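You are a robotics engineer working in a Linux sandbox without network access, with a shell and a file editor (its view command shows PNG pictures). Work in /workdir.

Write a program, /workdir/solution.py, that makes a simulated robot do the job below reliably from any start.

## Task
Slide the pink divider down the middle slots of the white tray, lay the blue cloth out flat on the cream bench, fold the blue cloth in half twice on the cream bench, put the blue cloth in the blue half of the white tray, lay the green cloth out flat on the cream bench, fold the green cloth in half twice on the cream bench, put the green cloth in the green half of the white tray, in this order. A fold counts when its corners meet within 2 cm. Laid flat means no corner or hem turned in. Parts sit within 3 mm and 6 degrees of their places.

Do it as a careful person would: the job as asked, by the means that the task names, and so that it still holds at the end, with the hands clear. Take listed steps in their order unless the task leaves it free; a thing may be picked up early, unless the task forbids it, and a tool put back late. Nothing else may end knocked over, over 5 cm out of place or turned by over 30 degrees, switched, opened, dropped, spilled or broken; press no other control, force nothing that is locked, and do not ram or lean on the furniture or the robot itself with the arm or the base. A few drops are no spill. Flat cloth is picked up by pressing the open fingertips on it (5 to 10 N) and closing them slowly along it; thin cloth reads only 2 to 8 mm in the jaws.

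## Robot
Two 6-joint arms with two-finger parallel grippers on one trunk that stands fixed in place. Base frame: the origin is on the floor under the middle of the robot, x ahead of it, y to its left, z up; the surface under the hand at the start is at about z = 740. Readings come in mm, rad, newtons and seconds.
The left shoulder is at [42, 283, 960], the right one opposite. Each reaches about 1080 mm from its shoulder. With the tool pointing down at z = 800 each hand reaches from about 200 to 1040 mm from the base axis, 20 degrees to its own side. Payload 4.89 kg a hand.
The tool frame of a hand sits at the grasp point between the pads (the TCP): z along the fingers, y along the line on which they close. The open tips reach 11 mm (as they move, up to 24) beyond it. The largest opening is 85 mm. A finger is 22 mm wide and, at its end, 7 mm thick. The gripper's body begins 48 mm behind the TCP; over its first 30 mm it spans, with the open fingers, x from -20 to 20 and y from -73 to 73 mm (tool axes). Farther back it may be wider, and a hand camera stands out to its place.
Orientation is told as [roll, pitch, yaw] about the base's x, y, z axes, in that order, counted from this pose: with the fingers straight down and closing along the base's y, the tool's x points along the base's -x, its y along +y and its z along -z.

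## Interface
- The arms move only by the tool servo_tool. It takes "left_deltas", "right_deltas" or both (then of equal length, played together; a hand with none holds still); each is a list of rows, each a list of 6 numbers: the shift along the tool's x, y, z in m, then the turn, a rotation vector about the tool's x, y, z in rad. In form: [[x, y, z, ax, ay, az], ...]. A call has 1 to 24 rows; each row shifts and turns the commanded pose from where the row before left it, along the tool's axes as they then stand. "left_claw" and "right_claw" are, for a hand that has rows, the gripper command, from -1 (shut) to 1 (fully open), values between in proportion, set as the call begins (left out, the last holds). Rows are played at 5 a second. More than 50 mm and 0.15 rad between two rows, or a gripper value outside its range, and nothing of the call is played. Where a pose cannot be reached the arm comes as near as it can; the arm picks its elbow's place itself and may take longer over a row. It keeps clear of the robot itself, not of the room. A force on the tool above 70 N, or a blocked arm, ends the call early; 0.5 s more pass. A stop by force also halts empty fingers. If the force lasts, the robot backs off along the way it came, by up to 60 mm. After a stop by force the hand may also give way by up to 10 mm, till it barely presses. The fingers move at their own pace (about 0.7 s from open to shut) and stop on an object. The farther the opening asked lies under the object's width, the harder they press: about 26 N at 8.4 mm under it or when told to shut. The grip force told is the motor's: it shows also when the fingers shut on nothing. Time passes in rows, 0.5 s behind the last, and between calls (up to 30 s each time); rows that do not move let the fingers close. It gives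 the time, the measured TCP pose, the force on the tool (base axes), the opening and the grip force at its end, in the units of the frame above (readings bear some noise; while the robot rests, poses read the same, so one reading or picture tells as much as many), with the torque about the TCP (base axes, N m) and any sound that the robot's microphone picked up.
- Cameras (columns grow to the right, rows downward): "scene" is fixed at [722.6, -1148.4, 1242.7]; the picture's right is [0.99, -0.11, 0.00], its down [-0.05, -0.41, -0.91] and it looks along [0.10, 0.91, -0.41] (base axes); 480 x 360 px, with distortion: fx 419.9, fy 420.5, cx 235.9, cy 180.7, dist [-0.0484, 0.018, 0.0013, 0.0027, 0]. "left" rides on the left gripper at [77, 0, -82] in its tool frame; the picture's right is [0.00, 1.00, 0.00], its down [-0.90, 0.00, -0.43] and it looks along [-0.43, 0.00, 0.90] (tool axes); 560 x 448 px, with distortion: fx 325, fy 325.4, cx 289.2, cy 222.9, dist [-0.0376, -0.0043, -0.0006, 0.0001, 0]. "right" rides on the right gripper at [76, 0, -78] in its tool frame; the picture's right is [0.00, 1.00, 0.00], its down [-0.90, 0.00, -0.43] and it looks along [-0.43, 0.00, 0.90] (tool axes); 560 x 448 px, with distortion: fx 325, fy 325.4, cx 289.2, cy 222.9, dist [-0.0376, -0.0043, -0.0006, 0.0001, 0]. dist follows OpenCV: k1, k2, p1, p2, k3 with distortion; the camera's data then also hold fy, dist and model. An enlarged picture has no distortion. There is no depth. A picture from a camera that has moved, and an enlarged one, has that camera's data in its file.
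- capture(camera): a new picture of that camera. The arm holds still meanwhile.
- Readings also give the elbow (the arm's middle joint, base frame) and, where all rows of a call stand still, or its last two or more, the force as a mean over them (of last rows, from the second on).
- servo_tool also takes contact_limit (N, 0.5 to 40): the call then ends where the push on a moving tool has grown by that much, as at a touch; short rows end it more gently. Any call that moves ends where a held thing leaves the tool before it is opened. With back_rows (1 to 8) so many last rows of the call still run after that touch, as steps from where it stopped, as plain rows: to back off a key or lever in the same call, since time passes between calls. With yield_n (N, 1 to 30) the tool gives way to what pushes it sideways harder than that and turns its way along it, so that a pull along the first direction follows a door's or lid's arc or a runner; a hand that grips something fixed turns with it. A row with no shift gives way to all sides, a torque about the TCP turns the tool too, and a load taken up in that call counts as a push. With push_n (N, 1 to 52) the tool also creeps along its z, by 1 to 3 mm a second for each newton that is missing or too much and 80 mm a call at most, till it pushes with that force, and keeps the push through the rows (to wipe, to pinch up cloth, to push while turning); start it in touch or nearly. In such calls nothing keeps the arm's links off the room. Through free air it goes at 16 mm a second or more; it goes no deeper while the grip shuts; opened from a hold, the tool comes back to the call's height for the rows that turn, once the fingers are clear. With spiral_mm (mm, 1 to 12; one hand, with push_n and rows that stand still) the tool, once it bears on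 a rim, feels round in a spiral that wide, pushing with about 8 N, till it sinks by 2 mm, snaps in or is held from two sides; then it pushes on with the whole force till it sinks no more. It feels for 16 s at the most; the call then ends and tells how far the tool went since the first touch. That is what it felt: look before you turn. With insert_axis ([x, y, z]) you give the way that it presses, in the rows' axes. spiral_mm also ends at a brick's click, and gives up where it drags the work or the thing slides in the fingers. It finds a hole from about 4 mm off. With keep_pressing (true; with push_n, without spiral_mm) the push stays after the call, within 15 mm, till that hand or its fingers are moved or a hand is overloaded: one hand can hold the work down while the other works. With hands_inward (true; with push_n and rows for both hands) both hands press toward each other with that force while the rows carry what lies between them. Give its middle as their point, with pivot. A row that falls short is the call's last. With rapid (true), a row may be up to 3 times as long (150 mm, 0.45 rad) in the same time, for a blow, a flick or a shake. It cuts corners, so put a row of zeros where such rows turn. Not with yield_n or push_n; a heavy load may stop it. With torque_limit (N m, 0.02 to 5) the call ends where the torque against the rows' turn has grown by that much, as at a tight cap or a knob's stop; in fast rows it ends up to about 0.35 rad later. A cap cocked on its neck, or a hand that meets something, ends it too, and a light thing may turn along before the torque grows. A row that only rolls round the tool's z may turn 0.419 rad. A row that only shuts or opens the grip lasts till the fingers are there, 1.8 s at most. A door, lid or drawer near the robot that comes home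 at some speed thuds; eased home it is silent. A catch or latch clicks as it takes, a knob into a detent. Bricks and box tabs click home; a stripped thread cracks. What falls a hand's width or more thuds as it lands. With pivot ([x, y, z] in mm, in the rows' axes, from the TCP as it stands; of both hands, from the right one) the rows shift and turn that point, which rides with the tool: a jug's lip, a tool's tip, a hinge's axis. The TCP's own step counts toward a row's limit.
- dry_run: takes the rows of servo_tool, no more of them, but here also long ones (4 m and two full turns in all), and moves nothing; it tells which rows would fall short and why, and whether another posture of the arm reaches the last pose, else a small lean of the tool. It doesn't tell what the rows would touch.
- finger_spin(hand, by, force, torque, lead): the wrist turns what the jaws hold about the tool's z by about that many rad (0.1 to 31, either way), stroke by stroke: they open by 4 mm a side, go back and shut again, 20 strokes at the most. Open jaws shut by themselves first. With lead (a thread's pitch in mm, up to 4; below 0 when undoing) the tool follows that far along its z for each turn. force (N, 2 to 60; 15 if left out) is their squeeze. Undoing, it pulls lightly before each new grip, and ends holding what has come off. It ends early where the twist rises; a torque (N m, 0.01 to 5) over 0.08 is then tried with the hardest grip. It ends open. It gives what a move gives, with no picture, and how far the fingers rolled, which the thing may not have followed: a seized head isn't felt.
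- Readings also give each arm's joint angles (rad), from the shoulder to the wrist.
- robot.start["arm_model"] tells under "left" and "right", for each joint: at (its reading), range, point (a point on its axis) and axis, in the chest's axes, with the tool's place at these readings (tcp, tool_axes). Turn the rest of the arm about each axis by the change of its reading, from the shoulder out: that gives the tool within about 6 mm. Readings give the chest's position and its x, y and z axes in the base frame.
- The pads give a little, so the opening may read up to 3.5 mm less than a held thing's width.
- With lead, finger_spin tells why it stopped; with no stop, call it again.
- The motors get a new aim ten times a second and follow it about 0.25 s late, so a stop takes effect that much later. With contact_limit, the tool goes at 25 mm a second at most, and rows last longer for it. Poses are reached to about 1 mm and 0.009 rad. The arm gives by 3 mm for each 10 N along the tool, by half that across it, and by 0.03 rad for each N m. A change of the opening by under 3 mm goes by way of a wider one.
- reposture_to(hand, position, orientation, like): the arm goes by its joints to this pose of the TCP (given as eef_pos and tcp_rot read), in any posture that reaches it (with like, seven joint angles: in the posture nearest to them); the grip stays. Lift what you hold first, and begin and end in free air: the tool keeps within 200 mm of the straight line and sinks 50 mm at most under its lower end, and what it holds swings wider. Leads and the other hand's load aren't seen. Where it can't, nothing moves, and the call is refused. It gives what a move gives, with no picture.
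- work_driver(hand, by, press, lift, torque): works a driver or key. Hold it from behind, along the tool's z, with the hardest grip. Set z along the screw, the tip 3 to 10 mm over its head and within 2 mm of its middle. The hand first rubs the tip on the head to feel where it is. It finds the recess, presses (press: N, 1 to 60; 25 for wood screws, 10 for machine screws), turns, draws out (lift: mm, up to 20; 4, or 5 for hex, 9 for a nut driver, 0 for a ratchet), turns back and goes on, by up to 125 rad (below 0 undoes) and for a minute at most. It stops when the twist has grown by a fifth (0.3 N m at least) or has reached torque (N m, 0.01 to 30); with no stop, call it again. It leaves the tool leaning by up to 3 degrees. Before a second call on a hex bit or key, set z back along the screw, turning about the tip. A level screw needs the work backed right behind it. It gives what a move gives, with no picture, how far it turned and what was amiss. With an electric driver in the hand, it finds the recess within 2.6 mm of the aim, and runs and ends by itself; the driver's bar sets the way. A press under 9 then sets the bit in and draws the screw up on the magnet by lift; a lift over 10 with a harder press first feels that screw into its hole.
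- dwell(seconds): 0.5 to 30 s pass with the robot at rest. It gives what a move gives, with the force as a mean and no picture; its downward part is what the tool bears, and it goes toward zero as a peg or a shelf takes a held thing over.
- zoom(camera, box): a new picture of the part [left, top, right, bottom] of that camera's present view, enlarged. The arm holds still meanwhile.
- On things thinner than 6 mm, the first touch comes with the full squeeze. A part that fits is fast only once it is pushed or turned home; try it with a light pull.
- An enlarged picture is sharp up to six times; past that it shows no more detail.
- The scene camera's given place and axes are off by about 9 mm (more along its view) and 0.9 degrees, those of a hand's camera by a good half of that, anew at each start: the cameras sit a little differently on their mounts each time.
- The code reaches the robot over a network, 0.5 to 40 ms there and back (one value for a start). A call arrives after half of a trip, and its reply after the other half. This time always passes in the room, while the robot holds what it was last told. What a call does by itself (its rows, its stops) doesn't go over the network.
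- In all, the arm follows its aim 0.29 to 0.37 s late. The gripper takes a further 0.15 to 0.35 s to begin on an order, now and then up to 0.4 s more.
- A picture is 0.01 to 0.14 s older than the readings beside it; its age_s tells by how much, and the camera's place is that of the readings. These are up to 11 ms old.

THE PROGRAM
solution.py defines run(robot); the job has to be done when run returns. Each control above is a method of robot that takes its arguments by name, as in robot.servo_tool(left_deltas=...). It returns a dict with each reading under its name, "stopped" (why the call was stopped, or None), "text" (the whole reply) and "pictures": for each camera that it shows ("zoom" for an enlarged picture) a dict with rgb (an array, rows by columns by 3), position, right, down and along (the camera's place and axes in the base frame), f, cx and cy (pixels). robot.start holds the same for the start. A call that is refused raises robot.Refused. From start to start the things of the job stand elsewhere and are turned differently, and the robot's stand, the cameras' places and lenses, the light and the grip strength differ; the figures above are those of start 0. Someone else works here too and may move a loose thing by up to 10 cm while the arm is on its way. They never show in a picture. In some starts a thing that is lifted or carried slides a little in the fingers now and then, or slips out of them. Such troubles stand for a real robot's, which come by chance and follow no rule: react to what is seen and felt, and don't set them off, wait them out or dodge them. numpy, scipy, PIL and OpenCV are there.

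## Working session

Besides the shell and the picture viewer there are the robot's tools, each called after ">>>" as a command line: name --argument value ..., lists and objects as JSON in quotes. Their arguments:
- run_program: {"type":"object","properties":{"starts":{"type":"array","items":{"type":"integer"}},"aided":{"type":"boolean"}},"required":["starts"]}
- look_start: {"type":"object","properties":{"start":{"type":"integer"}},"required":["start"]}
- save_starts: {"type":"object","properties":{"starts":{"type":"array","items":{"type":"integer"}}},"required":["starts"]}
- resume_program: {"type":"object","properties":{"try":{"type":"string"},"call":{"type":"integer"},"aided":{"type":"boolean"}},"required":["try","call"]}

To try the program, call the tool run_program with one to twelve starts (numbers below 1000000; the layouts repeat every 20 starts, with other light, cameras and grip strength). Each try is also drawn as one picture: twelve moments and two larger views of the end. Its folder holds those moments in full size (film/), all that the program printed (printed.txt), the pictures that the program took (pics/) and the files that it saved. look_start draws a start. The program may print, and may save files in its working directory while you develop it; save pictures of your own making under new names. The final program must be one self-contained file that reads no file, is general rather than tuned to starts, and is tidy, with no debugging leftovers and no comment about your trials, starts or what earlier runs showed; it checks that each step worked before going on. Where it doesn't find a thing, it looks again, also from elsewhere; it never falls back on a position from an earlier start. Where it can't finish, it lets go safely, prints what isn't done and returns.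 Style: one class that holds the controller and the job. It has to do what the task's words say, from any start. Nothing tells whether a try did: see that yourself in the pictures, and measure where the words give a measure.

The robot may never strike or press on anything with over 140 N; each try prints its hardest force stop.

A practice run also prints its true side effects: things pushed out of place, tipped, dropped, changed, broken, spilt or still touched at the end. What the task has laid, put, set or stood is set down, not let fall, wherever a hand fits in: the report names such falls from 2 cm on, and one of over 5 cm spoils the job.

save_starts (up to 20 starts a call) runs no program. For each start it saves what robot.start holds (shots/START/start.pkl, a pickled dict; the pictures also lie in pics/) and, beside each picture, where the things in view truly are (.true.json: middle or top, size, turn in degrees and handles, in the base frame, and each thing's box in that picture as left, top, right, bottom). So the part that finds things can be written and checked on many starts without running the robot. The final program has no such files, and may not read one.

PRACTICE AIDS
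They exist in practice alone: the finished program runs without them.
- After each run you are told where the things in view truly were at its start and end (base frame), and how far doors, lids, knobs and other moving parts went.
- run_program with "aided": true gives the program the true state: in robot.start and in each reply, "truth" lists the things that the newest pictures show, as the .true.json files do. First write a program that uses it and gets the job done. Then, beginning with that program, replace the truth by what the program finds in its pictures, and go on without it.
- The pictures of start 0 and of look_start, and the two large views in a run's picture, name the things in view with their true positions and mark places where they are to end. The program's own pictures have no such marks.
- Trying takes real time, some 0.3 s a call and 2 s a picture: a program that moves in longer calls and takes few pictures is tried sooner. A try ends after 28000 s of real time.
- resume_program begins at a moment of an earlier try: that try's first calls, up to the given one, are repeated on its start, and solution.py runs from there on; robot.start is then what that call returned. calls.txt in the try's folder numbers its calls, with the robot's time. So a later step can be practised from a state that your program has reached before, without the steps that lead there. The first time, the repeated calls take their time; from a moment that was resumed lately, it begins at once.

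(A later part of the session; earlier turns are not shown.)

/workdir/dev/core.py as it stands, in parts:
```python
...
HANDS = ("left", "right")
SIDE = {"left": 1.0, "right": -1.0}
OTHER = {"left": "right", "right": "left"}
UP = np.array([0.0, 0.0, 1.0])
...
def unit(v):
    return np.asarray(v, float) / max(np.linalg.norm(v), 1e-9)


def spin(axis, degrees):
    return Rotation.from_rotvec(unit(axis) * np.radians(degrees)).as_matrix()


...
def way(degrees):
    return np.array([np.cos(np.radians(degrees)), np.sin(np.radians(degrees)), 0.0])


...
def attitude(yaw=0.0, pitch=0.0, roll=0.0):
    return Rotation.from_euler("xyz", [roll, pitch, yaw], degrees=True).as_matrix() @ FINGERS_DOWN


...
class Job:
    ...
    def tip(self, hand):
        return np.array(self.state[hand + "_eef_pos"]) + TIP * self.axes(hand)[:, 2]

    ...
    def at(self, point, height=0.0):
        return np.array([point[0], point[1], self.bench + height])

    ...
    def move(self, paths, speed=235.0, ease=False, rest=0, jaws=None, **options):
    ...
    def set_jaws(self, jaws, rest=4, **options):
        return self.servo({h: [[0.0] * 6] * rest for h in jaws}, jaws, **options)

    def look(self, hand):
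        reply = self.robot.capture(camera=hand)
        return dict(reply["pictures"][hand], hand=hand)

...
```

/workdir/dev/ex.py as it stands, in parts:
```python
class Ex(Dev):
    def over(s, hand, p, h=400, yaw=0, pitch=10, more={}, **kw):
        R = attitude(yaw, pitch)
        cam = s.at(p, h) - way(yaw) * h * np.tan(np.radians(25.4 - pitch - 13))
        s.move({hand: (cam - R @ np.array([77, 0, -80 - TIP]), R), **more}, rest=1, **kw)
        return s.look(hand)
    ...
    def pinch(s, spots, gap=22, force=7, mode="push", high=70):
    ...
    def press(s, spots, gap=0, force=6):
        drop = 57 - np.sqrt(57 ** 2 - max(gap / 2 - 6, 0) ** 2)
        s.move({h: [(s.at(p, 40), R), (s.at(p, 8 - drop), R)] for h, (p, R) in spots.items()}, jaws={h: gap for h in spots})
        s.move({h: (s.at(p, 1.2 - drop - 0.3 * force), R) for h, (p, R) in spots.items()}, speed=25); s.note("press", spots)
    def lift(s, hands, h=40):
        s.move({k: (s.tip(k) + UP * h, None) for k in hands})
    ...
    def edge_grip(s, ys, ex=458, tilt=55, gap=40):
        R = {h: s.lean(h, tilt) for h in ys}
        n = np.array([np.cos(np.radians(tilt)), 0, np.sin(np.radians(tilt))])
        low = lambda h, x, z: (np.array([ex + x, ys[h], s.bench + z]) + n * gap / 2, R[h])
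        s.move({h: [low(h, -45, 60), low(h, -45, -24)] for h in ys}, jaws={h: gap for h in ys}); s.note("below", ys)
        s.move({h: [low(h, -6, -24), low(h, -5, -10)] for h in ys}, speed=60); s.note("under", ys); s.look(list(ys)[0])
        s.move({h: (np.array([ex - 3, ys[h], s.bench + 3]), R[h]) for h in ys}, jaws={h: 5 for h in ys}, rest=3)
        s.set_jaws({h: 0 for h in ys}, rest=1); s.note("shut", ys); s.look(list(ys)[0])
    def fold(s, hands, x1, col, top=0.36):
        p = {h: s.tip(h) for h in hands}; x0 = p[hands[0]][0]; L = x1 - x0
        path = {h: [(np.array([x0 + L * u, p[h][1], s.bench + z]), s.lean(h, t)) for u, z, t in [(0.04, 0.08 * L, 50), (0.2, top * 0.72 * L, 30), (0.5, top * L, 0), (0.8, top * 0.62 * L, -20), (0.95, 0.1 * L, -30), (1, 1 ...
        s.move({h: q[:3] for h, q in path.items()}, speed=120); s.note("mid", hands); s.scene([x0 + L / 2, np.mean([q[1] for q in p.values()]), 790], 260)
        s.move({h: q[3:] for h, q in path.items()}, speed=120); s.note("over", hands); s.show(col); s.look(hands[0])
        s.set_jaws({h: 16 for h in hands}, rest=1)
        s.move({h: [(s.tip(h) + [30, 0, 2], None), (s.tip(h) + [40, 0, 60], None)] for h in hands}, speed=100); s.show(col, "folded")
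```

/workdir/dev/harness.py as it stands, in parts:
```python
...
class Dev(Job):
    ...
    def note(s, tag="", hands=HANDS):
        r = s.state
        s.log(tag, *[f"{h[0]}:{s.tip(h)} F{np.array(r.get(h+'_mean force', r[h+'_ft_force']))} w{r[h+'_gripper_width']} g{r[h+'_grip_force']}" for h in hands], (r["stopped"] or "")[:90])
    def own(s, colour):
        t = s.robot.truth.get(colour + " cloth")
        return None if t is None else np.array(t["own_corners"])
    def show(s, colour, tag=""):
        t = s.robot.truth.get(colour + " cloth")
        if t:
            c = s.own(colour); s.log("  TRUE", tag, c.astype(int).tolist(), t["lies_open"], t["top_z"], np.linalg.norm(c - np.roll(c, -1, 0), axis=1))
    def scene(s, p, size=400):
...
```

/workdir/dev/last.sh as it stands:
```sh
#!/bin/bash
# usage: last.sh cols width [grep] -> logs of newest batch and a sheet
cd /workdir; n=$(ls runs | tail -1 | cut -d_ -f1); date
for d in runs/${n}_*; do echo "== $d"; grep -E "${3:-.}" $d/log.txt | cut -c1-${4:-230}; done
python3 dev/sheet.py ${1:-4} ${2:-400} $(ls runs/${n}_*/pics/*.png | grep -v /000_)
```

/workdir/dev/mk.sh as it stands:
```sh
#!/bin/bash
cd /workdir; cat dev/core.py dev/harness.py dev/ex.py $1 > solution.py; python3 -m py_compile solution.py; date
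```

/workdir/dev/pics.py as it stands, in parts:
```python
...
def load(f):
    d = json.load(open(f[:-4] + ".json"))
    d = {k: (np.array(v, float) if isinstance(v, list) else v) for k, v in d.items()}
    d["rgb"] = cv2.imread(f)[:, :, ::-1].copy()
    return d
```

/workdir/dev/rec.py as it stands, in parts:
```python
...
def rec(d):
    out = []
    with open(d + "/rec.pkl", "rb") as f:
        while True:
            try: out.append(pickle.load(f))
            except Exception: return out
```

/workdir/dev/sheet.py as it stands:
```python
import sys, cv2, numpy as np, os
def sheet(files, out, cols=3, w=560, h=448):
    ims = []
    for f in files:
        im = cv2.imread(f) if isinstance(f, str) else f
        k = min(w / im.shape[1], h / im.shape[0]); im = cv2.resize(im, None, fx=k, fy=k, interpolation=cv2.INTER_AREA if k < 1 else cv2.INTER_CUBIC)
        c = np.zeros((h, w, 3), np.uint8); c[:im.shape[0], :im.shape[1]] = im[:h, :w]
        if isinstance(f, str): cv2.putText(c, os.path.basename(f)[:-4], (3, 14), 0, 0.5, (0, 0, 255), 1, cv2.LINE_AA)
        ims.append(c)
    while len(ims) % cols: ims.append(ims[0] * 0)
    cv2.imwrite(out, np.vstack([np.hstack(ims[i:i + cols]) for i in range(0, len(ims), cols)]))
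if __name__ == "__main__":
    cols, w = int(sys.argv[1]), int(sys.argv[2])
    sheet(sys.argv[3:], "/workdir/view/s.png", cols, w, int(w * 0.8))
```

View /workdir/start0/pics/000_scene.png

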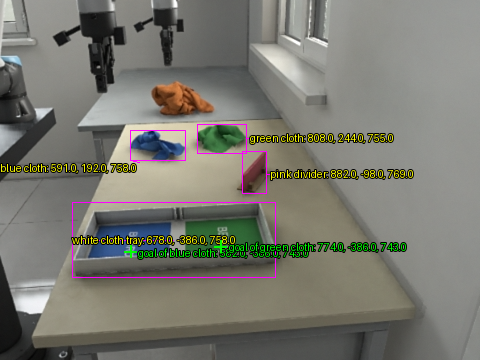

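```bash
cd /workdir && ls runs/010_start16/pics; cat shots/0/pics/*scene*.true.json | head -c 5000; python3 dev/sheet.py 2 560 $(ls runs/010_start16/pics/*.png | tail -1) start0/pics/000_left.png
```

```text
016_right.json
016_right.png
023_right.json
023_right.png
029_right.json
029_right.png
035_right.json
035_right.png
040_scene.json
040_scene.png
041_zoom.json
041_zoom.png
043_zoom.json
043_zoom.png
046_left.json
046_left.png
047_right.json
047_right.png
050_right.json
050_right.png
{"time_s": 0.0, "things": [{"name": "pink divider", "centre": [882.0, -98.0, 769.0], "size": [178.0, 8.0, 50.0], "yaw": -117.0, "tilt": 0, "foot_top_z": [744.0, 794.0], "box": [242, 151, 266, 193]}, {"name": "blue cloth", "centre": [591.0, 192.0, 758.0], "corners": [[504.0, 197.0, 743.0], [645.0, 73.0, 770.0], [692.0, 172.0, 748.0], [570.0, 300.0, 745.0]], "top_z": 796.0, "own_corners": [[541.0, 289.0, 742.0], [538.0, 195.0, 741.0], [585.0, 93.0, 741.0], [669.0, 233.0, 742.0]], "lies_open": 0.31, "box": [130, 130, 185, 160]}, {"name": "cream bench", "top": [768.0, -76.0, 740.0], "size": [1098.0, 620.0], "yaw": -90.0}, {"name": "blue half of the white tray", "top": [582.0, -386.0, 743.0], "size": [176.0, 176.0], "yaw": -90.0}, {"name": "green cloth", "centre": [808.0, 244.0, 755.0], "corners": [[731.0, 222.0, 778.0], [809.0, 119.0, 741.0], [899.0, 269.0, 746.0], [850.0, 372.0, 741.0]], "top_z": 788.0, "own_corners": [[793.0, 214.0, 745.0], [809.0, 119.0, 741.0], [855.0, 172.0, 741.0], [855.0, 356.0, 741.0]], "lies_open": 0.37, "box": [197, 124, 246, 153]}, {"name": "green half of the white tray", "top": [774.0, -386.0, 743.0], "size": [176.0, 176.0], "yaw": -90.0}, {"name": "white cloth tray", "centre": [678.0, -386.0, 758.0], "size": [188.0, 380.0, 36.0], "yaw": -90.0, "tilt": 0, "foot_top_z":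 [740.0, 776.0], "box": [72, 202, 275, 277]}]}
```

View /workdir/view/s.png

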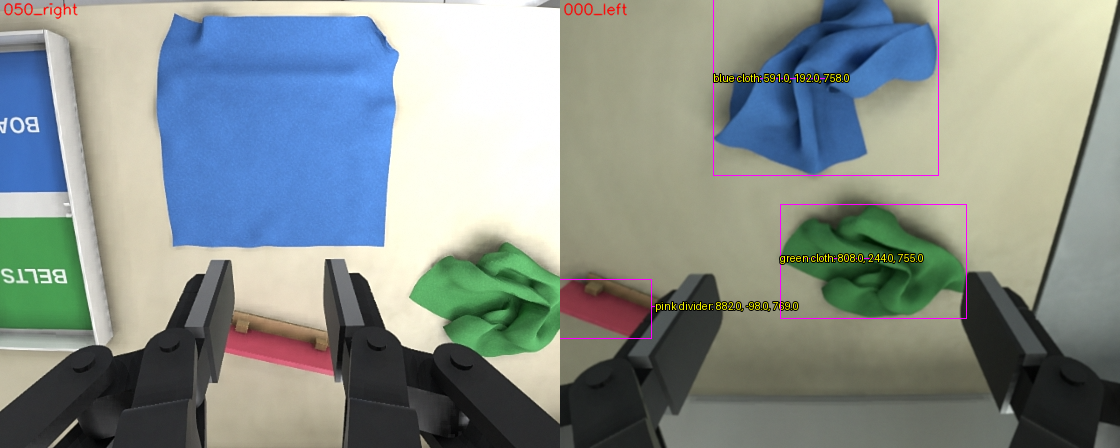

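```bash
cd /workdir && cat > dev/e10.py <<'EOF'
def run(robot):
    s = Ex(robot); col = "blue"; s.show(col, "start")
    c = s.own(col); mid = np.array([600, -56, 740.])
    park = {"left": ([520, 230, 900], attitude(-30)), "right": ([520, -330, 900], attitude(30))}
    for h, k in (("left", [464, 80, 740]), ("right", [462, -190, 740])):
        d = unit(np.array(k) - mid); o = OTHER[h]
        s.move({h: park[h], o: (s.at(mid - d * 50, 80), attitude(90 * SIDE[h]))})
        s.press({o: (mid - d * 50, attitude(90 * SIDE[h]))}, force=10)
        s.press({h: (k - d * 90, attitude(-45 * SIDE[h]))}, force=0)
        s.move({h: (s.tip(h) + d * 85, None)}, speed=60, push_n=2); s.note("swept")
        s.lift(HANDS, 60); s.show(col)
        s.move(park)
    s.over("right", [610, -50], more={"left": ([500, 300, 1000], attitude())}); c = s.own(col)
    m = c.mean(0); x0 = (c[0, 0] + c[1, 0]) / 2 - 272
    s.press({"right": ([x0 + 70, m[1]], attitude())}, gap=80)
    s.move({"right": (s.tip("right") + [458 - 22 - x0, 0, 0], None)}, speed=80); s.note("slid"); s.lift(["right"]); s.show(col); c = s.own(col)
    s.over("right", [560, -50], h=300)
    s.move(park)
    s.edge_grip({"left": c[0, 1] - 28, "right": c[1, 1] + 28})
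    s.fold(HANDS, (c[0, 0] + c[1, 0]) / 2 - 19, col)
    s.move(park)
    s.over("right", [610, -50], h=300, more={"left": ([500, 300, 1000], attitude())}); s.show(col, "end")
EOF
dev/mk.sh dev/e10.py
```

```text
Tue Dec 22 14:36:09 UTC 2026
```

>>> resume_program --try "010_start16" --call 41 --aided true

```text
start 16: the program ran to its end; ended at 122 s after 41 calls; force stops 0; side effects: none; picture: runs/013_start16/film.png
truly, at the start (base frame, mm): pink divider middle [868.0, -56.0, 769.0], turned -105.0 degrees; blue cloth middle [591.0, 192.0, 758.0], its own corners [[541.0, 290.0, 742.0], [538.0, 196.0, 741.0], [584.0, 94.0, 741.0], [669.0, 233.0, 742.0]], 31% lying open; cream bench top [768.0, -76.0, 740.0], turned -90.0 degrees; blue half of the white tray top [582.0, -386.0, 743.0], turned -90.0 degrees; green cloth middle [808.0, 245.0, 755.0], its own corners [[793.0, 214.0, 745.0], [809.0, 119.0, 741.0], [855.0, 172.0, 741.0], [855.0, 357.0, 741.0]], 37% lying open; green half of the white tray top [774.0, -386.0, 743.0], turned -90.0 degrees; white cloth tray middle [678.0, -386.0, 758.0], turned -90.0 degrees
truly, at the end (base frame, mm): pink divider middle [868.0, -56.0, 769.0], turned -105.0 degrees; blue cloth middle [569.0, -35.0, 741.0], its own corners [[707.0, 102.0, 741.0], [692.0, -173.0, 744.0], [438.0, -160.0, 719.0], [443.0, 92.0, 758.0]], 94% lying open; cream bench top [768.0, -76.0, 740.0], turned -90.0 degrees; green cloth middle [808.0, 245.0, 755.0], its own corners [[793.0, 214.0, 745.0], [809.0, 119.0, 741.0], [855.0, 172.0, 741.0], [855.0, 357.0, 741.0]], 37% lying open; wooden stand middle [868.0, -56.0, 749.0], turned -105.0 degrees; white cloth tray middle [678.0, -386.0, 758.0], turned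 -90.0 degrees
```

```bash
cd /workdir && dev/last.sh 4 400
```

```text
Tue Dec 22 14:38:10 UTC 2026
== runs/013_start16
[0 62s w0]   TRUE start [[736, 80, 741], [734, -192, 744], [466, -168, 741], [495, 60, 760]] 0.94 760.0 [272.  269.1 230.6 242.6]
[3 68s w4] press r:[635.4 -91.2 741. ] F[ 0.4 -1.3  5.8] w0.0 g33.2 
[5 71s w9] press l:[526.7  15.8 741.5] F[ 1.5 -0.2  0.3] w0.2 g33.5 
[6 73s w14] swept l:[467.3  75.8 741.1] F[ 1.4 -2.1  2.8] w0.2 g33.9 r:[635.2 -90.7 741. ] F[0.2 1.1 7.8] w0.0 g33.6 
[7 74s w18]   TRUE  [[709, 98, 741], [714, -173, 744], [451, -154, 741], [454, 95, 802]] 0.92 802.0 [271.1 263.7 256.4 262.2]
[11 81s w25] press l:[635.6 -22.  740.9] F[-0.3 -0.5  8.9] w0.2 g33.9 
[13 84s w32] press r:[ 526.1 -127.4  741.5] F[-0.5  1.7 -0.3] w0.0 g33.8 
[14 86s w38] swept l:[635.6 -22.  740.9] F[-1.1 -0.5  7.5] w0.2 g34.2 r:[ 465.8 -186.1  740.9] F[1.1 0.7 2. ] w0.0 g33.8 
[15 88s w40]   TRUE  [[704, 101, 741], [686, -173, 744], [439, -159, 715], [440, 92, 758]] 0.92 758.0 [274.6 249.1 254.7 264.7]
[20 97s w49] press r:[493.5 -33.9 729.8] F[ 0.5 -0.5  6.4] w80.2 g2.7 
[21 98s w52] slid l:[500.6 298.7 999.3] F[ 0.1  1.1 -0.5] w0.2 g33.6 r:[505.7 -33.2 729.6] F[-1.7 -0.6  7.1] w80.7 g2.7 
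[22 99s w54]   TRUE  [[707, 102, 741], [692, -173, 744], [438, -160, 719], [443, 92, 758]] 0.94 758.0 [275.4 255.6 255.  264.7]
[26 106s w61] below l:[423.2  74.3 780.3] F[0.2 0.1 0.7] w40.2 g0.0 r:[ 425.1 -147.4  785.6] F[-0.7  0.2  0.2] w39.9 g0.0 
[27 107s w61] under l:[423.3  74.4 779.4] F[-0.8 -0.4 -0.2] w40.2 g0.0 r:[ 426.6 -147.5  784.4] F[1.  0.  0.3] w39.9 g0.0 
[30 110s w64] shut l:[423.3  74.4 779.4] F[ 0.2 -0.  -0.1] w0.2 g33.9 r:[ 426.6 -147.5  784.4] F[ 0.1 -0.1 -0.1] w0.1 g33.7 
[32 111s w66] mid l:[433.6  74.5 761.7] F[-0.7 -0.2  0.1] w0.2 g34.1 r:[ 426.6 -147.5  784.4] F[-0.3  0.3  0.3] w0.1 g33.9 
[35 114s w70] over l:[680.3  74.8 749.3] F[ 1.   0.  -0.3] w0.2 g33.6 r:[ 683.3 -145.4  750.9] F[ 0.  -0.5 -0.9] w0.1 g33.9 
[35 114s w70]   TRUE  [[707, 102, 741], [692, -173, 744], [438, -160, 719], [443, 92, 758]] 0.94 758.0 [275.4 255.6 255.  264.7]
[38 117s w74]   TRUE folded [[707, 102, 741], [692, -173, 744], [438, -160, 719], [443, 92, 758]] 0.94 758.0 [275.4 255.6 255.  264.7]
[41 122s w78]   TRUE end [[707, 102, 741], [692, -173, 744], [438, -160, 719], [443, 92, 758]] 0.94 758.0 [275.4 255.6 255.  264.7]
```

View /workdir/view/s.png

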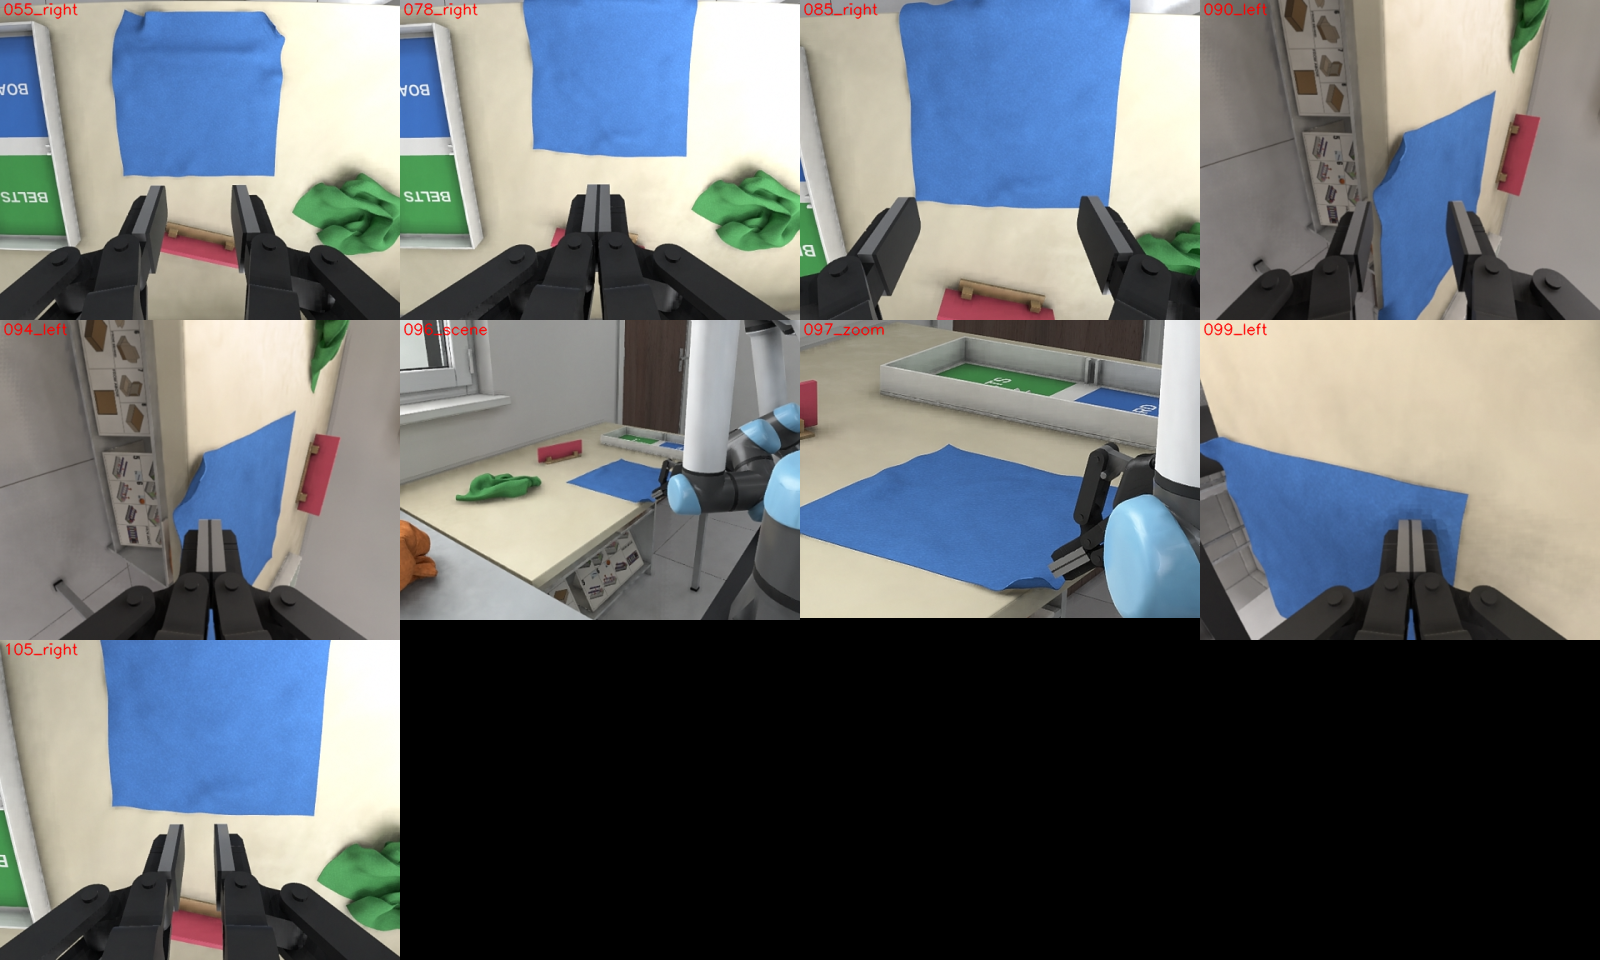

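```bash
cd /workdir && cat dev/rec.py; python3 - <<'EOF'
import pickle
f=open('/workdir/runs/013_start16/rec.pkl','rb')
while True:
    try: n,name,kw,r,p=pickle.load(f)
    except EOFError: break
    if n in (6,26,27): print(n,name,r['text'][:1500],'\n')
EOF
```

```text
import pickle
def rec(d):
    out = []
    with open(d + "/rec.pkl", "rb") as f:
        while True:
            try: out.append(pickle.load(f))
            except Exception: return out
6 servo_tool time_s: 73.2
left_eef_pos: [467.2, 75.9, 765.1]
left_tcp_rot: [0.0, -0.003, -0.787]
left_ft_force: [1.4, -2.1, 2.8]
left_wrist_torque: [-0.04, -0.03, 0.0]
left_gripper_width: 0.2
left_grip_force: 33.9
left_joint angles: [0.447, 0.49, 0.0, 2.072, 2.566, 1.569, -0.34]
left_elbow: [238.1, 327.2, 1336.1]
right_eef_pos: [635.2, -90.8, 765.0]
right_tcp_rot: [-0.002, -0.003, 1.577]
right_ft_force: [0.2, 1.1, 7.8]
right_wrist_torque: [0.01, 0.03, 0.0]
right_gripper_width: 0.0
right_grip_force: 33.6
right_joint angles: [0.316, 0.698, 0.0, 1.665, 2.367, 1.569, -1.264]
right_elbow: [315.4, -329.5, 1287.1]
left joints allow a turn about the tool's z of: [2.618, -3.316]
chest position: [-0.3, -0.1, 960.1]
chest axes: [[1.0, 0.0, 0.0002], [0.0, 1.0, 0.0], [-0.0002, 0.0, 1.0]] 

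26 servo_tool time_s: 106.1
left_eef_pos: [403.6, 74.2, 794.1]
left_tcp_rot: [0.956, 0.0, -1.566]
left_ft_force: [0.2, 0.1, 0.7]
left_wrist_torque: [0.02, 0.03, 0.0]
left_gripper_width: 40.2
left_grip_force: 0.0
left_joint angles: [0.808, 0.805, 0.0, 2.405, 3.983, 2.206, -1.025]
left_elbow: [268.5, 197.0, 1253.2]
right_eef_pos: [405.5, -147.2, 799.5]
right_tcp_rot: [-0.953, 0.007, 1.567]
right_ft_force: [-0.7, 0.2, 0.2]
right_wrist_torque: [-0.02, -0.01, -0.03]
right_gripper_width: 39.9
right_grip_force: 0.0
right_joint angles: [0.632, 0.841, 0.0, 2.562, 4.248, 2.08, -1.171]
right_elbow: [310.2, -226.9, 1244.6]
right hand out of reach, approached as far as the arm can: row 11 (row 11: the arm would meet the robot's body; short by 11.0 mm and 0.0 rad)
left joints allow a turn about the tool's z of: [1.92, -4.014]
right joints allow a turn about the tool's z of: [4.189, -1.745]
chest position: [-0.1, -0.1, 960.1]
chest axes: [[1.0, 0.0, -0.0001], [0.0, 1.0, 0.0001], [0.0001, -0.0001, 1.0]] 

27 servo_tool time_s: 107.0
left_eef_pos: [403.7, 74.3, 793.2]
left_tcp_rot: [0.956, 0.0, -1.568]
left_ft_force: [-0.8, -0.4, -0.2]
left_wrist_torque: [0.0, 0.01, 0.02]
left_gripper_width: 40.2
left_grip_force: 0.0
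left_joint angles: [0.808, 0.808, 0.0, 2.403, 3.985, 2.204, -1.025]
left_elbow: [266.3, 194.9, 1257.7]
left hand out of reach, approached as far as the arm can: row 1 (row 1: the arm would meet the robot's body; short by 11.0 mm and 0.0 rad)
right_eef_pos: [407.0, -147.3, 798.3]
right_tcp_rot: [-0.953, 0.007, 1.567]
right_ft_force: [1.0, 0.0, 0.3]
right_wrist_torque: [0.02, 0.0, 0.04]
right_gripper_width: 39.9
right_grip_force: 0.0
right_joint angles: [0.628, 0.845, 0.0, 2.559, 4.252, 2.077, -1.175]
right_elbow: [313.6, -227.9, 1243.6]
right hand out of reach, approached as far as the arm can: row 1 (row 1: the arm would meet the robot's body; short by 10.0 mm and 0.0 rad)
left joints allow a turn about the tool's z of: [1.92, -4.014]
right joints allow a turn about the tool's z of: [4.189, -1.745]
chest position: [-0.1, -0.1, 960.1]
chest axes: [[1.0, 0.0, 0.0], [0.0, 1.0, 0.0], [0.0, 0.0, 1.0]] 
```

View /workdir/runs/013_start16/film.png

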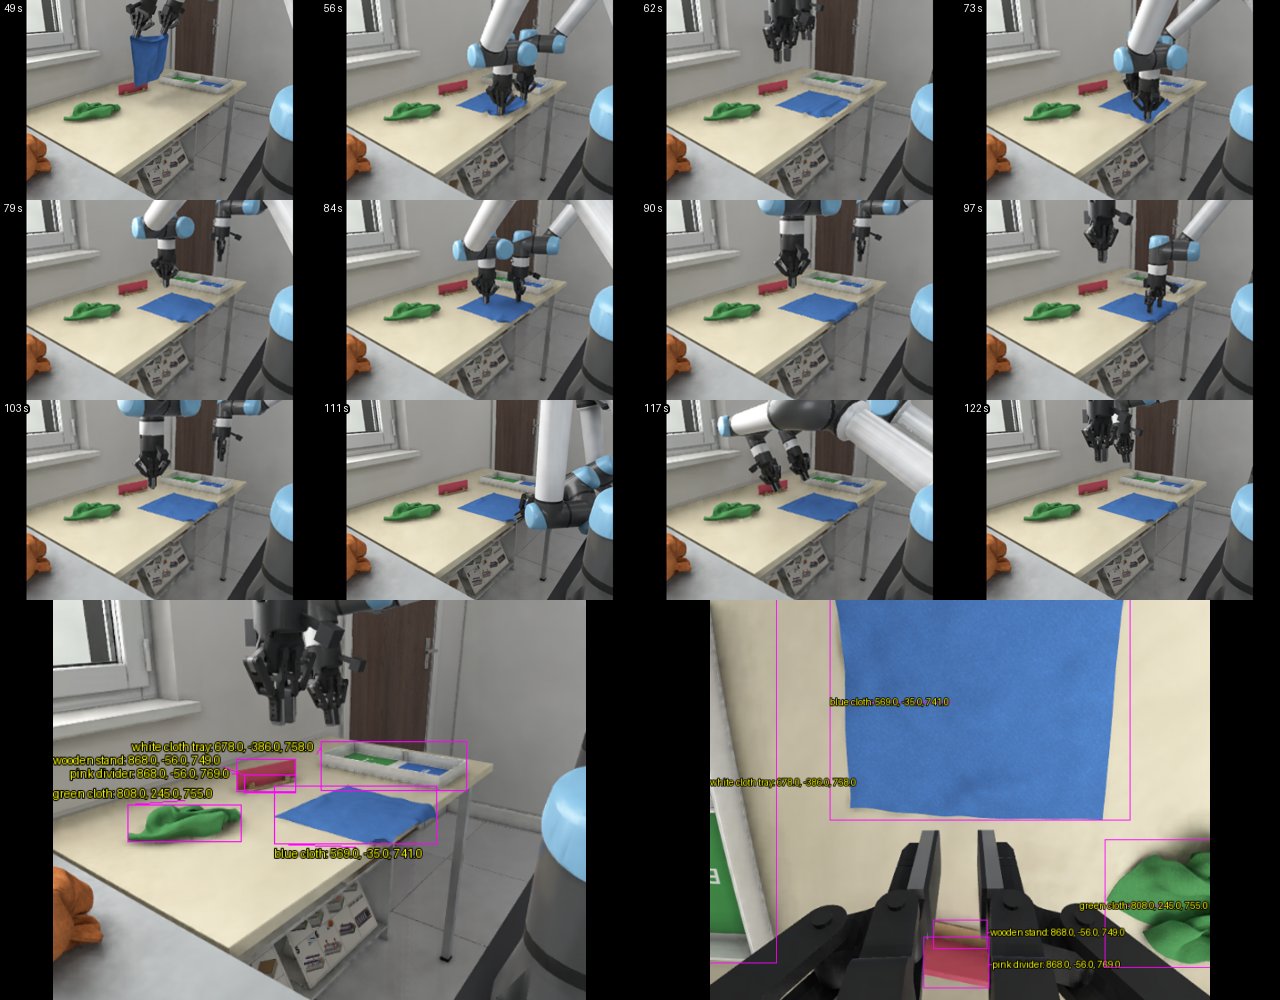

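```bash
cd /workdir && cat > dev/e11.py <<'EOF'
def tilt(R, d, deg):
    return spin(np.cross(UP, d), deg) @ R
def crease(s, spots, d, half, gap, col, force=7, t=40):
    s.pinch(spots, gap=gap, force=force)
    P = lambda u, z, a: {h: (s.at(np.array([p[0], p[1], 0]) + d * u, z), tilt(R, d, a)) for h, (p, R) in spots.items()}
    cat = lambda *ps: {h: [p[h] for p in ps] for h in spots}
    s.move(cat(P(0, half + 12, 0), P(-70, half + 12, 0)), speed=120, rest=2); s.note("hung", spots); s.show(col)
    m = np.mean([p for p, R in spots.values()], 0); s.scene(s.at(m[:2] - 70 * d[:2], 70), 260)
    s.move(cat(P(-55, half - 10, 5), P(-10, half * 0.5, 20), P(45, 25, t), P(70, 9, t)), speed=100); s.note("laid", spots); s.show(col)
    s.scene(s.at(m, 20), 260)
    s.set_jaws({h: 12 for h in spots}, rest=1)
    s.move(cat(P(95, 16, t), P(105, 70, t)), speed=100); s.show(col, "released")
def run(robot):
    s = Ex(robot); col = "blue"; s.show(col, "start")
    park = {"left": ([520, 230, 900], attitude(-30)), "right": ([520, -330, 900], attitude(30))}
    s.move({"left": ([600, 100, 850], attitude(-90)), "right": ([600, -200, 850], attitude(90))})
    crease(s, {"left": ([600, 38], attitude(-90)), "right": ([598, -148], attitude(90))}, way(0), 136, 44, col)
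    s.over("right", [610, -50], h=300, more={"left": ([500, 300, 1000], attitude())}); s.show(col, "fold 1"); c = s.own(col)
    m = (c[0] + c[1]) / 2 + [66, 0, 0]
    crease(s, {"right": (m[:2], attitude())}, way(-90), 136, 60, col)
    s.over("right", [610, -50], h=250); s.show(col, "fold 2"); c = s.own(col)
    s.scene(s.at(m, 20), 200)
    m = (c[0] + c[1]) / 2 + [66, -130, 0]
    s.pinch({"right": (m[:2] + [0, 15], attitude())}, gap=60)
    s.move({"right": (s.tip("right") + [0, 60, 160], None)}, speed=100, rest=2); s.note("up"); s.show(col); s.scene(s.tip("right") - UP * 70, 240); s.look("right")
EOF
dev/mk.sh dev/e11.py
```

```text
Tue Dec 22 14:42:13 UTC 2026
```

>>> resume_program --try "010_start16" --call 41 --aided true

```text
start 16: the program crashed; ended at 79 s after 11 calls; force stops 0; side effects: blue wiper is still touched; picture: runs/014_start16/film.png
truly, at the start (base frame, mm): pink divider middle [868.0, -56.0, 769.0], turned -105.0 degrees; blue cloth middle [591.0, 192.0, 758.0], its own corners [[541.0, 290.0, 742.0], [538.0, 196.0, 741.0], [584.0, 94.0, 741.0], [669.0, 233.0, 742.0]], 31% lying open; cream bench top [768.0, -76.0, 740.0], turned -90.0 degrees; blue half of the white tray top [582.0, -386.0, 743.0], turned -90.0 degrees; green cloth middle [808.0, 245.0, 755.0], its own corners [[793.0, 214.0, 745.0], [809.0, 119.0, 741.0], [855.0, 172.0, 741.0], [855.0, 357.0, 741.0]], 37% lying open; green half of the white tray top [774.0, -386.0, 743.0], turned -90.0 degrees; white cloth tray middle [678.0, -386.0, 758.0], turned -90.0 degrees
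truly, at the end (base frame, mm): pink divider middle [868.0, -56.0, 769.0], turned -105.0 degrees; blue cloth middle [616.0, -57.0, 743.0], its own corners [[554.0, 82.0, 743.0], [557.0, -193.0, 741.0], [547.0, -186.0, 745.0], [575.0, 61.0, 761.0]], 50% lying open; cream bench top [768.0, -76.0, 740.0], turned -90.0 degrees; green cloth middle [808.0, 245.0, 755.0], its own corners [[793.0, 214.0, 745.0], [809.0, 119.0, 741.0], [855.0, 172.0, 741.0], [855.0, 357.0, 741.0]], 37% lying open; wooden stand middle [868.0, -56.0, 749.0], turned -105.0 degrees; white cloth tray middle [678.0, -386.0, 758.0], turned -90.0 degrees
Traceback (most recent call last):
  File "solution.py", line 304, in run
    crease(s, {"left": ([600, 38], attitude(-90)), "right": ([598, -148], attitude(90))}, way(0), 136, 44, col)
    ~~~~~~^^^^^^^^^^^^^^^^^^^^^^^^^^^^^^^^^^^^^^^^^^^^^^^^^^^^^^^^^^^^^^^^^^^^^^^^^^^^^^^^^^^^^^^^^^^^^^^^^^^^^
  File "solution.py", line 299, in crease
    s.move(cat(P(95, 16, t), P(105, 70, t)), speed=100); s.show(col, "released")
    ~~~~~~^^^^^^^^^^^^^^^^^^^^^^^^^^^^^^^^^^^^^^^^^^^^^
  File "solution.py", line 155, in move
    raise RuntimeError(fault)
RuntimeError: the left hand cannot reach
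```

```bash
cd /workdir && dev/last.sh 4 400
```

```text
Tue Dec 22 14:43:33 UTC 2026
== runs/014_start16
[0 62s w0]   TRUE start [[736, 80, 741], [734, -192, 744], [466, -168, 741], [495, 60, 760]] 0.94 760.0 [272.  269.1 230.6 242.6]
[4 70s w15] half l:[599.4  38.2 741.3] F[-0.5  0.3  7. ] w4.2 g0.1 r:[ 598.  -149.2  741.1] F[-0.9 -0.6  7.4] w3.9 g2.1 
[5 72s w20] pinch l:[599.2  38.4 741.2] F[ 0.  -0.5  6.6] w1.6 g41.8 r:[ 598.5 -149.2  741. ] F[-0.3  0.   6.7] w1.6 g42.1 
[6 74s w30] hung l:[529.7  38.2 882.6] F[-0.4  0.  -0.3] w1.6 g42.0 r:[ 528.9 -147.9  885.8] F[-0.5  0.1  0.2] w1.6 g41.3 
[6 74s w30]   TRUE  [[516, 77, 763], [544, -187, 770], [510, -184, 769], [504, 61, 783]] 0.09 902.0 [265.6  34.1 245.5  28.3]
[9 78s w45] laid l:[671.8  38.7 752.3] F[ 0.1 -0.1  0.9] w1.6 g41.6 r:[ 668.2 -148.5  749.7] F[ 0.6 -0.1  0.9] w1.6 g42.0 
[9 78s w45]   TRUE  [[554, 82, 743], [557, -193, 741], [547, -186, 745], [575, 61, 761]] 0.5 765.0 [275.   12.8 249.1  34.7]
```

View /workdir/view/s.png

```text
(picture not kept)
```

```bash
cd /workdir && sed -i 's/}, way(0), 136, 44, col)/}, way(180), 136, 44, col)/; s/m = (c\[0\] + c\[1\]) \/ 2 + \[66, 0, 0\]/m = (c[0] + c[1]) \/ 2 - [66, 0, 0]/; s/+ \[66, -130, 0\]/+ [-66, -130 + 25, 0]/' dev/e11.py && tail -16 dev/e11.py && dev/mk.sh dev/e11.py
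```

```text
    s.scene(s.at(m, 20), 260)
    s.set_jaws({h: 12 for h in spots}, rest=1)
    s.move(cat(P(95, 16, t), P(105, 70, t)), speed=100); s.show(col, "released")
def run(robot):
    s = Ex(robot); col = "blue"; s.show(col, "start")
    park = {"left": ([520, 230, 900], attitude(-30)), "right": ([520, -330, 900], attitude(30))}
    s.move({"left": ([600, 100, 850], attitude(-90)), "right": ([600, -200, 850], attitude(90))})
    crease(s, {"left": ([600, 38], attitude(-90)), "right": ([598, -148], attitude(90))}, way(180), 136, 44, col)
    s.over("right", [610, -50], h=300, more={"left": ([500, 300, 1000], attitude())}); s.show(col, "fold 1"); c = s.own(col)
    m = (c[0] + c[1]) / 2 - [66, 0, 0]
    crease(s, {"right": (m[:2], attitude())}, way(-90), 136, 60, col)
    s.over("right", [610, -50], h=250); s.show(col, "fold 2"); c = s.own(col)
    s.scene(s.at(m, 20), 200)
    m = (c[0] + c[1]) / 2 + [-66, -130 + 25, 0]
    s.pinch({"right": (m[:2] + [0, 15], attitude())}, gap=60)
    s.move({"right": (s.tip("right") + [0, 60, 160], None)}, speed=100, rest=2); s.note("up"); s.show(col); s.scene(s.tip("right") - UP * 70, 240); s.look("right")
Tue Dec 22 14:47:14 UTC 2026
```

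>>> resume_program --try "010_start16" --call 41 --aided true

```text
start 16: the program ran to its end; ended at 112 s after 34 calls; force stops 0; side effects: blue wiper is still touched; picture: runs/015_start16/film.png
truly, at the start (base frame, mm): pink divider middle [868.0, -56.0, 769.0], turned -105.0 degrees; blue cloth middle [591.0, 192.0, 758.0], its own corners [[541.0, 290.0, 742.0], [538.0, 196.0, 741.0], [584.0, 94.0, 741.0], [669.0, 233.0, 742.0]], 31% lying open; cream bench top [768.0, -76.0, 740.0], turned -90.0 degrees; blue half of the white tray top [582.0, -386.0, 743.0], turned -90.0 degrees; green cloth middle [808.0, 245.0, 755.0], its own corners [[793.0, 214.0, 745.0], [809.0, 119.0, 741.0], [855.0, 172.0, 741.0], [855.0, 357.0, 741.0]], 37% lying open; green half of the white tray top [774.0, -386.0, 743.0], turned -90.0 degrees; white cloth tray middle [678.0, -386.0, 758.0], turned -90.0 degrees
truly, at the end (base frame, mm): pink divider middle [868.0, -56.0, 769.0], turned -105.0 degrees; blue cloth middle [569.0, -99.0, 842.0], its own corners [[609.0, -92.0, 780.0], [586.0, -150.0, 767.0], [595.0, -125.0, 747.0], [600.0, -123.0, 786.0]], 12% lying open; cream bench top [768.0, -76.0, 740.0], turned -90.0 degrees; green cloth middle [808.0, 245.0, 755.0], its own corners [[793.0, 214.0, 745.0], [809.0, 119.0, 741.0], [855.0, 172.0, 741.0], [855.0, 357.0, 741.0]], 37% lying open; green half of the white tray top [774.0, -386.0, 743.0], turned -90.0 degrees; white cloth tray middle [678.0, -386.0, 758.0], turned -90.0 degrees; wooden stand middle [868.0, -56.0, 749.0], turned -105.0 degrees
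```

```bash
cd /workdir && dev/last.sh 4 400
```

```text
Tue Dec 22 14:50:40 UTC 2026
== runs/015_start16
[0 62s w0]   TRUE start [[736, 80, 741], [734, -192, 744], [466, -168, 741], [495, 60, 760]] 0.94 760.0 [272.  269.1 230.6 242.6]
[4 70s w14] half l:[599.4  38.2 741.3] F[-0.5  0.3  7. ] w4.2 g0.1 r:[ 598.  -149.2  741.1] F[-0.9 -0.6  7.4] w3.9 g2.1 
[5 72s w18] pinch l:[599.2  38.4 741.2] F[ 0.  -0.5  6.6] w1.6 g41.8 r:[ 598.5 -149.2  741. ] F[-0.3  0.   6.7] w1.6 g42.1 
[6 74s w29] hung l:[670.1  38.1 882.3] F[ 0.5 -0.  -0.1] w1.6 g42.0 r:[ 668.8 -147.4  885.4] F[0.4 0.2 0.3] w1.6 g41.3 
[6 74s w29]   TRUE  [[661, 77, 762], [690, -186, 770], [656, -185, 768], [649, 61, 781]] 0.1 902.0 [264.7  34.1 246.4  27.6]
[9 78s w48] laid l:[530.3  39.6 751.3] F[ 0.2 -0.1  1. ] w1.6 g41.6 r:[ 527.7 -149.8  749.1] F[ 0.6 -0.1  0.8] w1.6 g42.0 
[9 78s w48]   TRUE  [[652, 80, 741], [648, -191, 747], [641, -189, 741], [614, 48, 741]] 0.5 764.0 [271.1   9.4 238.5  49.7]
[12 80s w59]   TRUE released [[651, 80, 741], [648, -191, 747], [641, -189, 741], [614, 48, 741]] 0.51 751.0 [271.1   9.4 238.5  48.9]
[14 84s w64]   TRUE fold 1 [[651, 80, 741], [648, -191, 747], [641, -189, 741], [614, 48, 741]] 0.51 751.0 [271.1   9.4 238.5  48.9]
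[17 90s w83] half r:[584.5 -54.1 741.8] F[0.9 1.4 7.2] w4.1 g19.2 
[18 91s w89] pinch r:[584.5 -53.7 741.8] F[0.1 1.1 7.3] w3.2 g42.1 
[19 94s w103] hung r:[582.6  13.9 885.6] F[0.1 0.3 0.1] w3.2 g41.6 
[19 94s w103]   TRUE  [[629, 59, 785], [614, -19, 779], [619, 9, 746], [625, 8, 790]] 0.11 908.0 [79.7 43.6 44.4 51.4]
[21 97s w122] laid r:[ 583.6 -124.6  748.8] F[-0.4 -0.2  0.7] w3.2 g41.7 
[21 97s w122]   TRUE  [[643, -18, 741], [573, -106, 740], [624, -16, 741], [623, -43, 741]] 0.22 773.0 [112.4 103.5  27.   32. ]
[24 100s w133]   TRUE released [[648, -32, 743], [569, -115, 741], [627, -28, 741], [625, -56, 742]] 0.22 777.0 [114.6 104.6  28.1  33.3]
[26 102s w135]   TRUE fold 2 [[648, -32, 743], [569, -115, 741], [627, -28, 741], [625, -56, 742]] 0.22 777.0 [114.6 104.6  28.1  33.3]
[30 108s w154] half r:[ 543.9 -162.7  743. ] F[ 1.  -0.2  7.8] w5.5 g4.1 
[31 109s w159] pinch r:[ 543.6 -162.8  743. ] F[ 0.6 -0.9  7.4] w2.9 g42.4 
[32 112s w171] up l:[ 499.   299.3 1000.8] F[ 0.  -0.1  0.2] w11.8 g0.0 r:[ 543.7 -103.   901.1] F[0.  0.1 0.1] w2.9 g41.1 
[32 112s w171]   TRUE  [[608, -92, 780], [585, -152, 767], [594, -126, 747], [599, -125, 786]] 0.12 921.0 [65.6 34.  39.3 34.7]
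```

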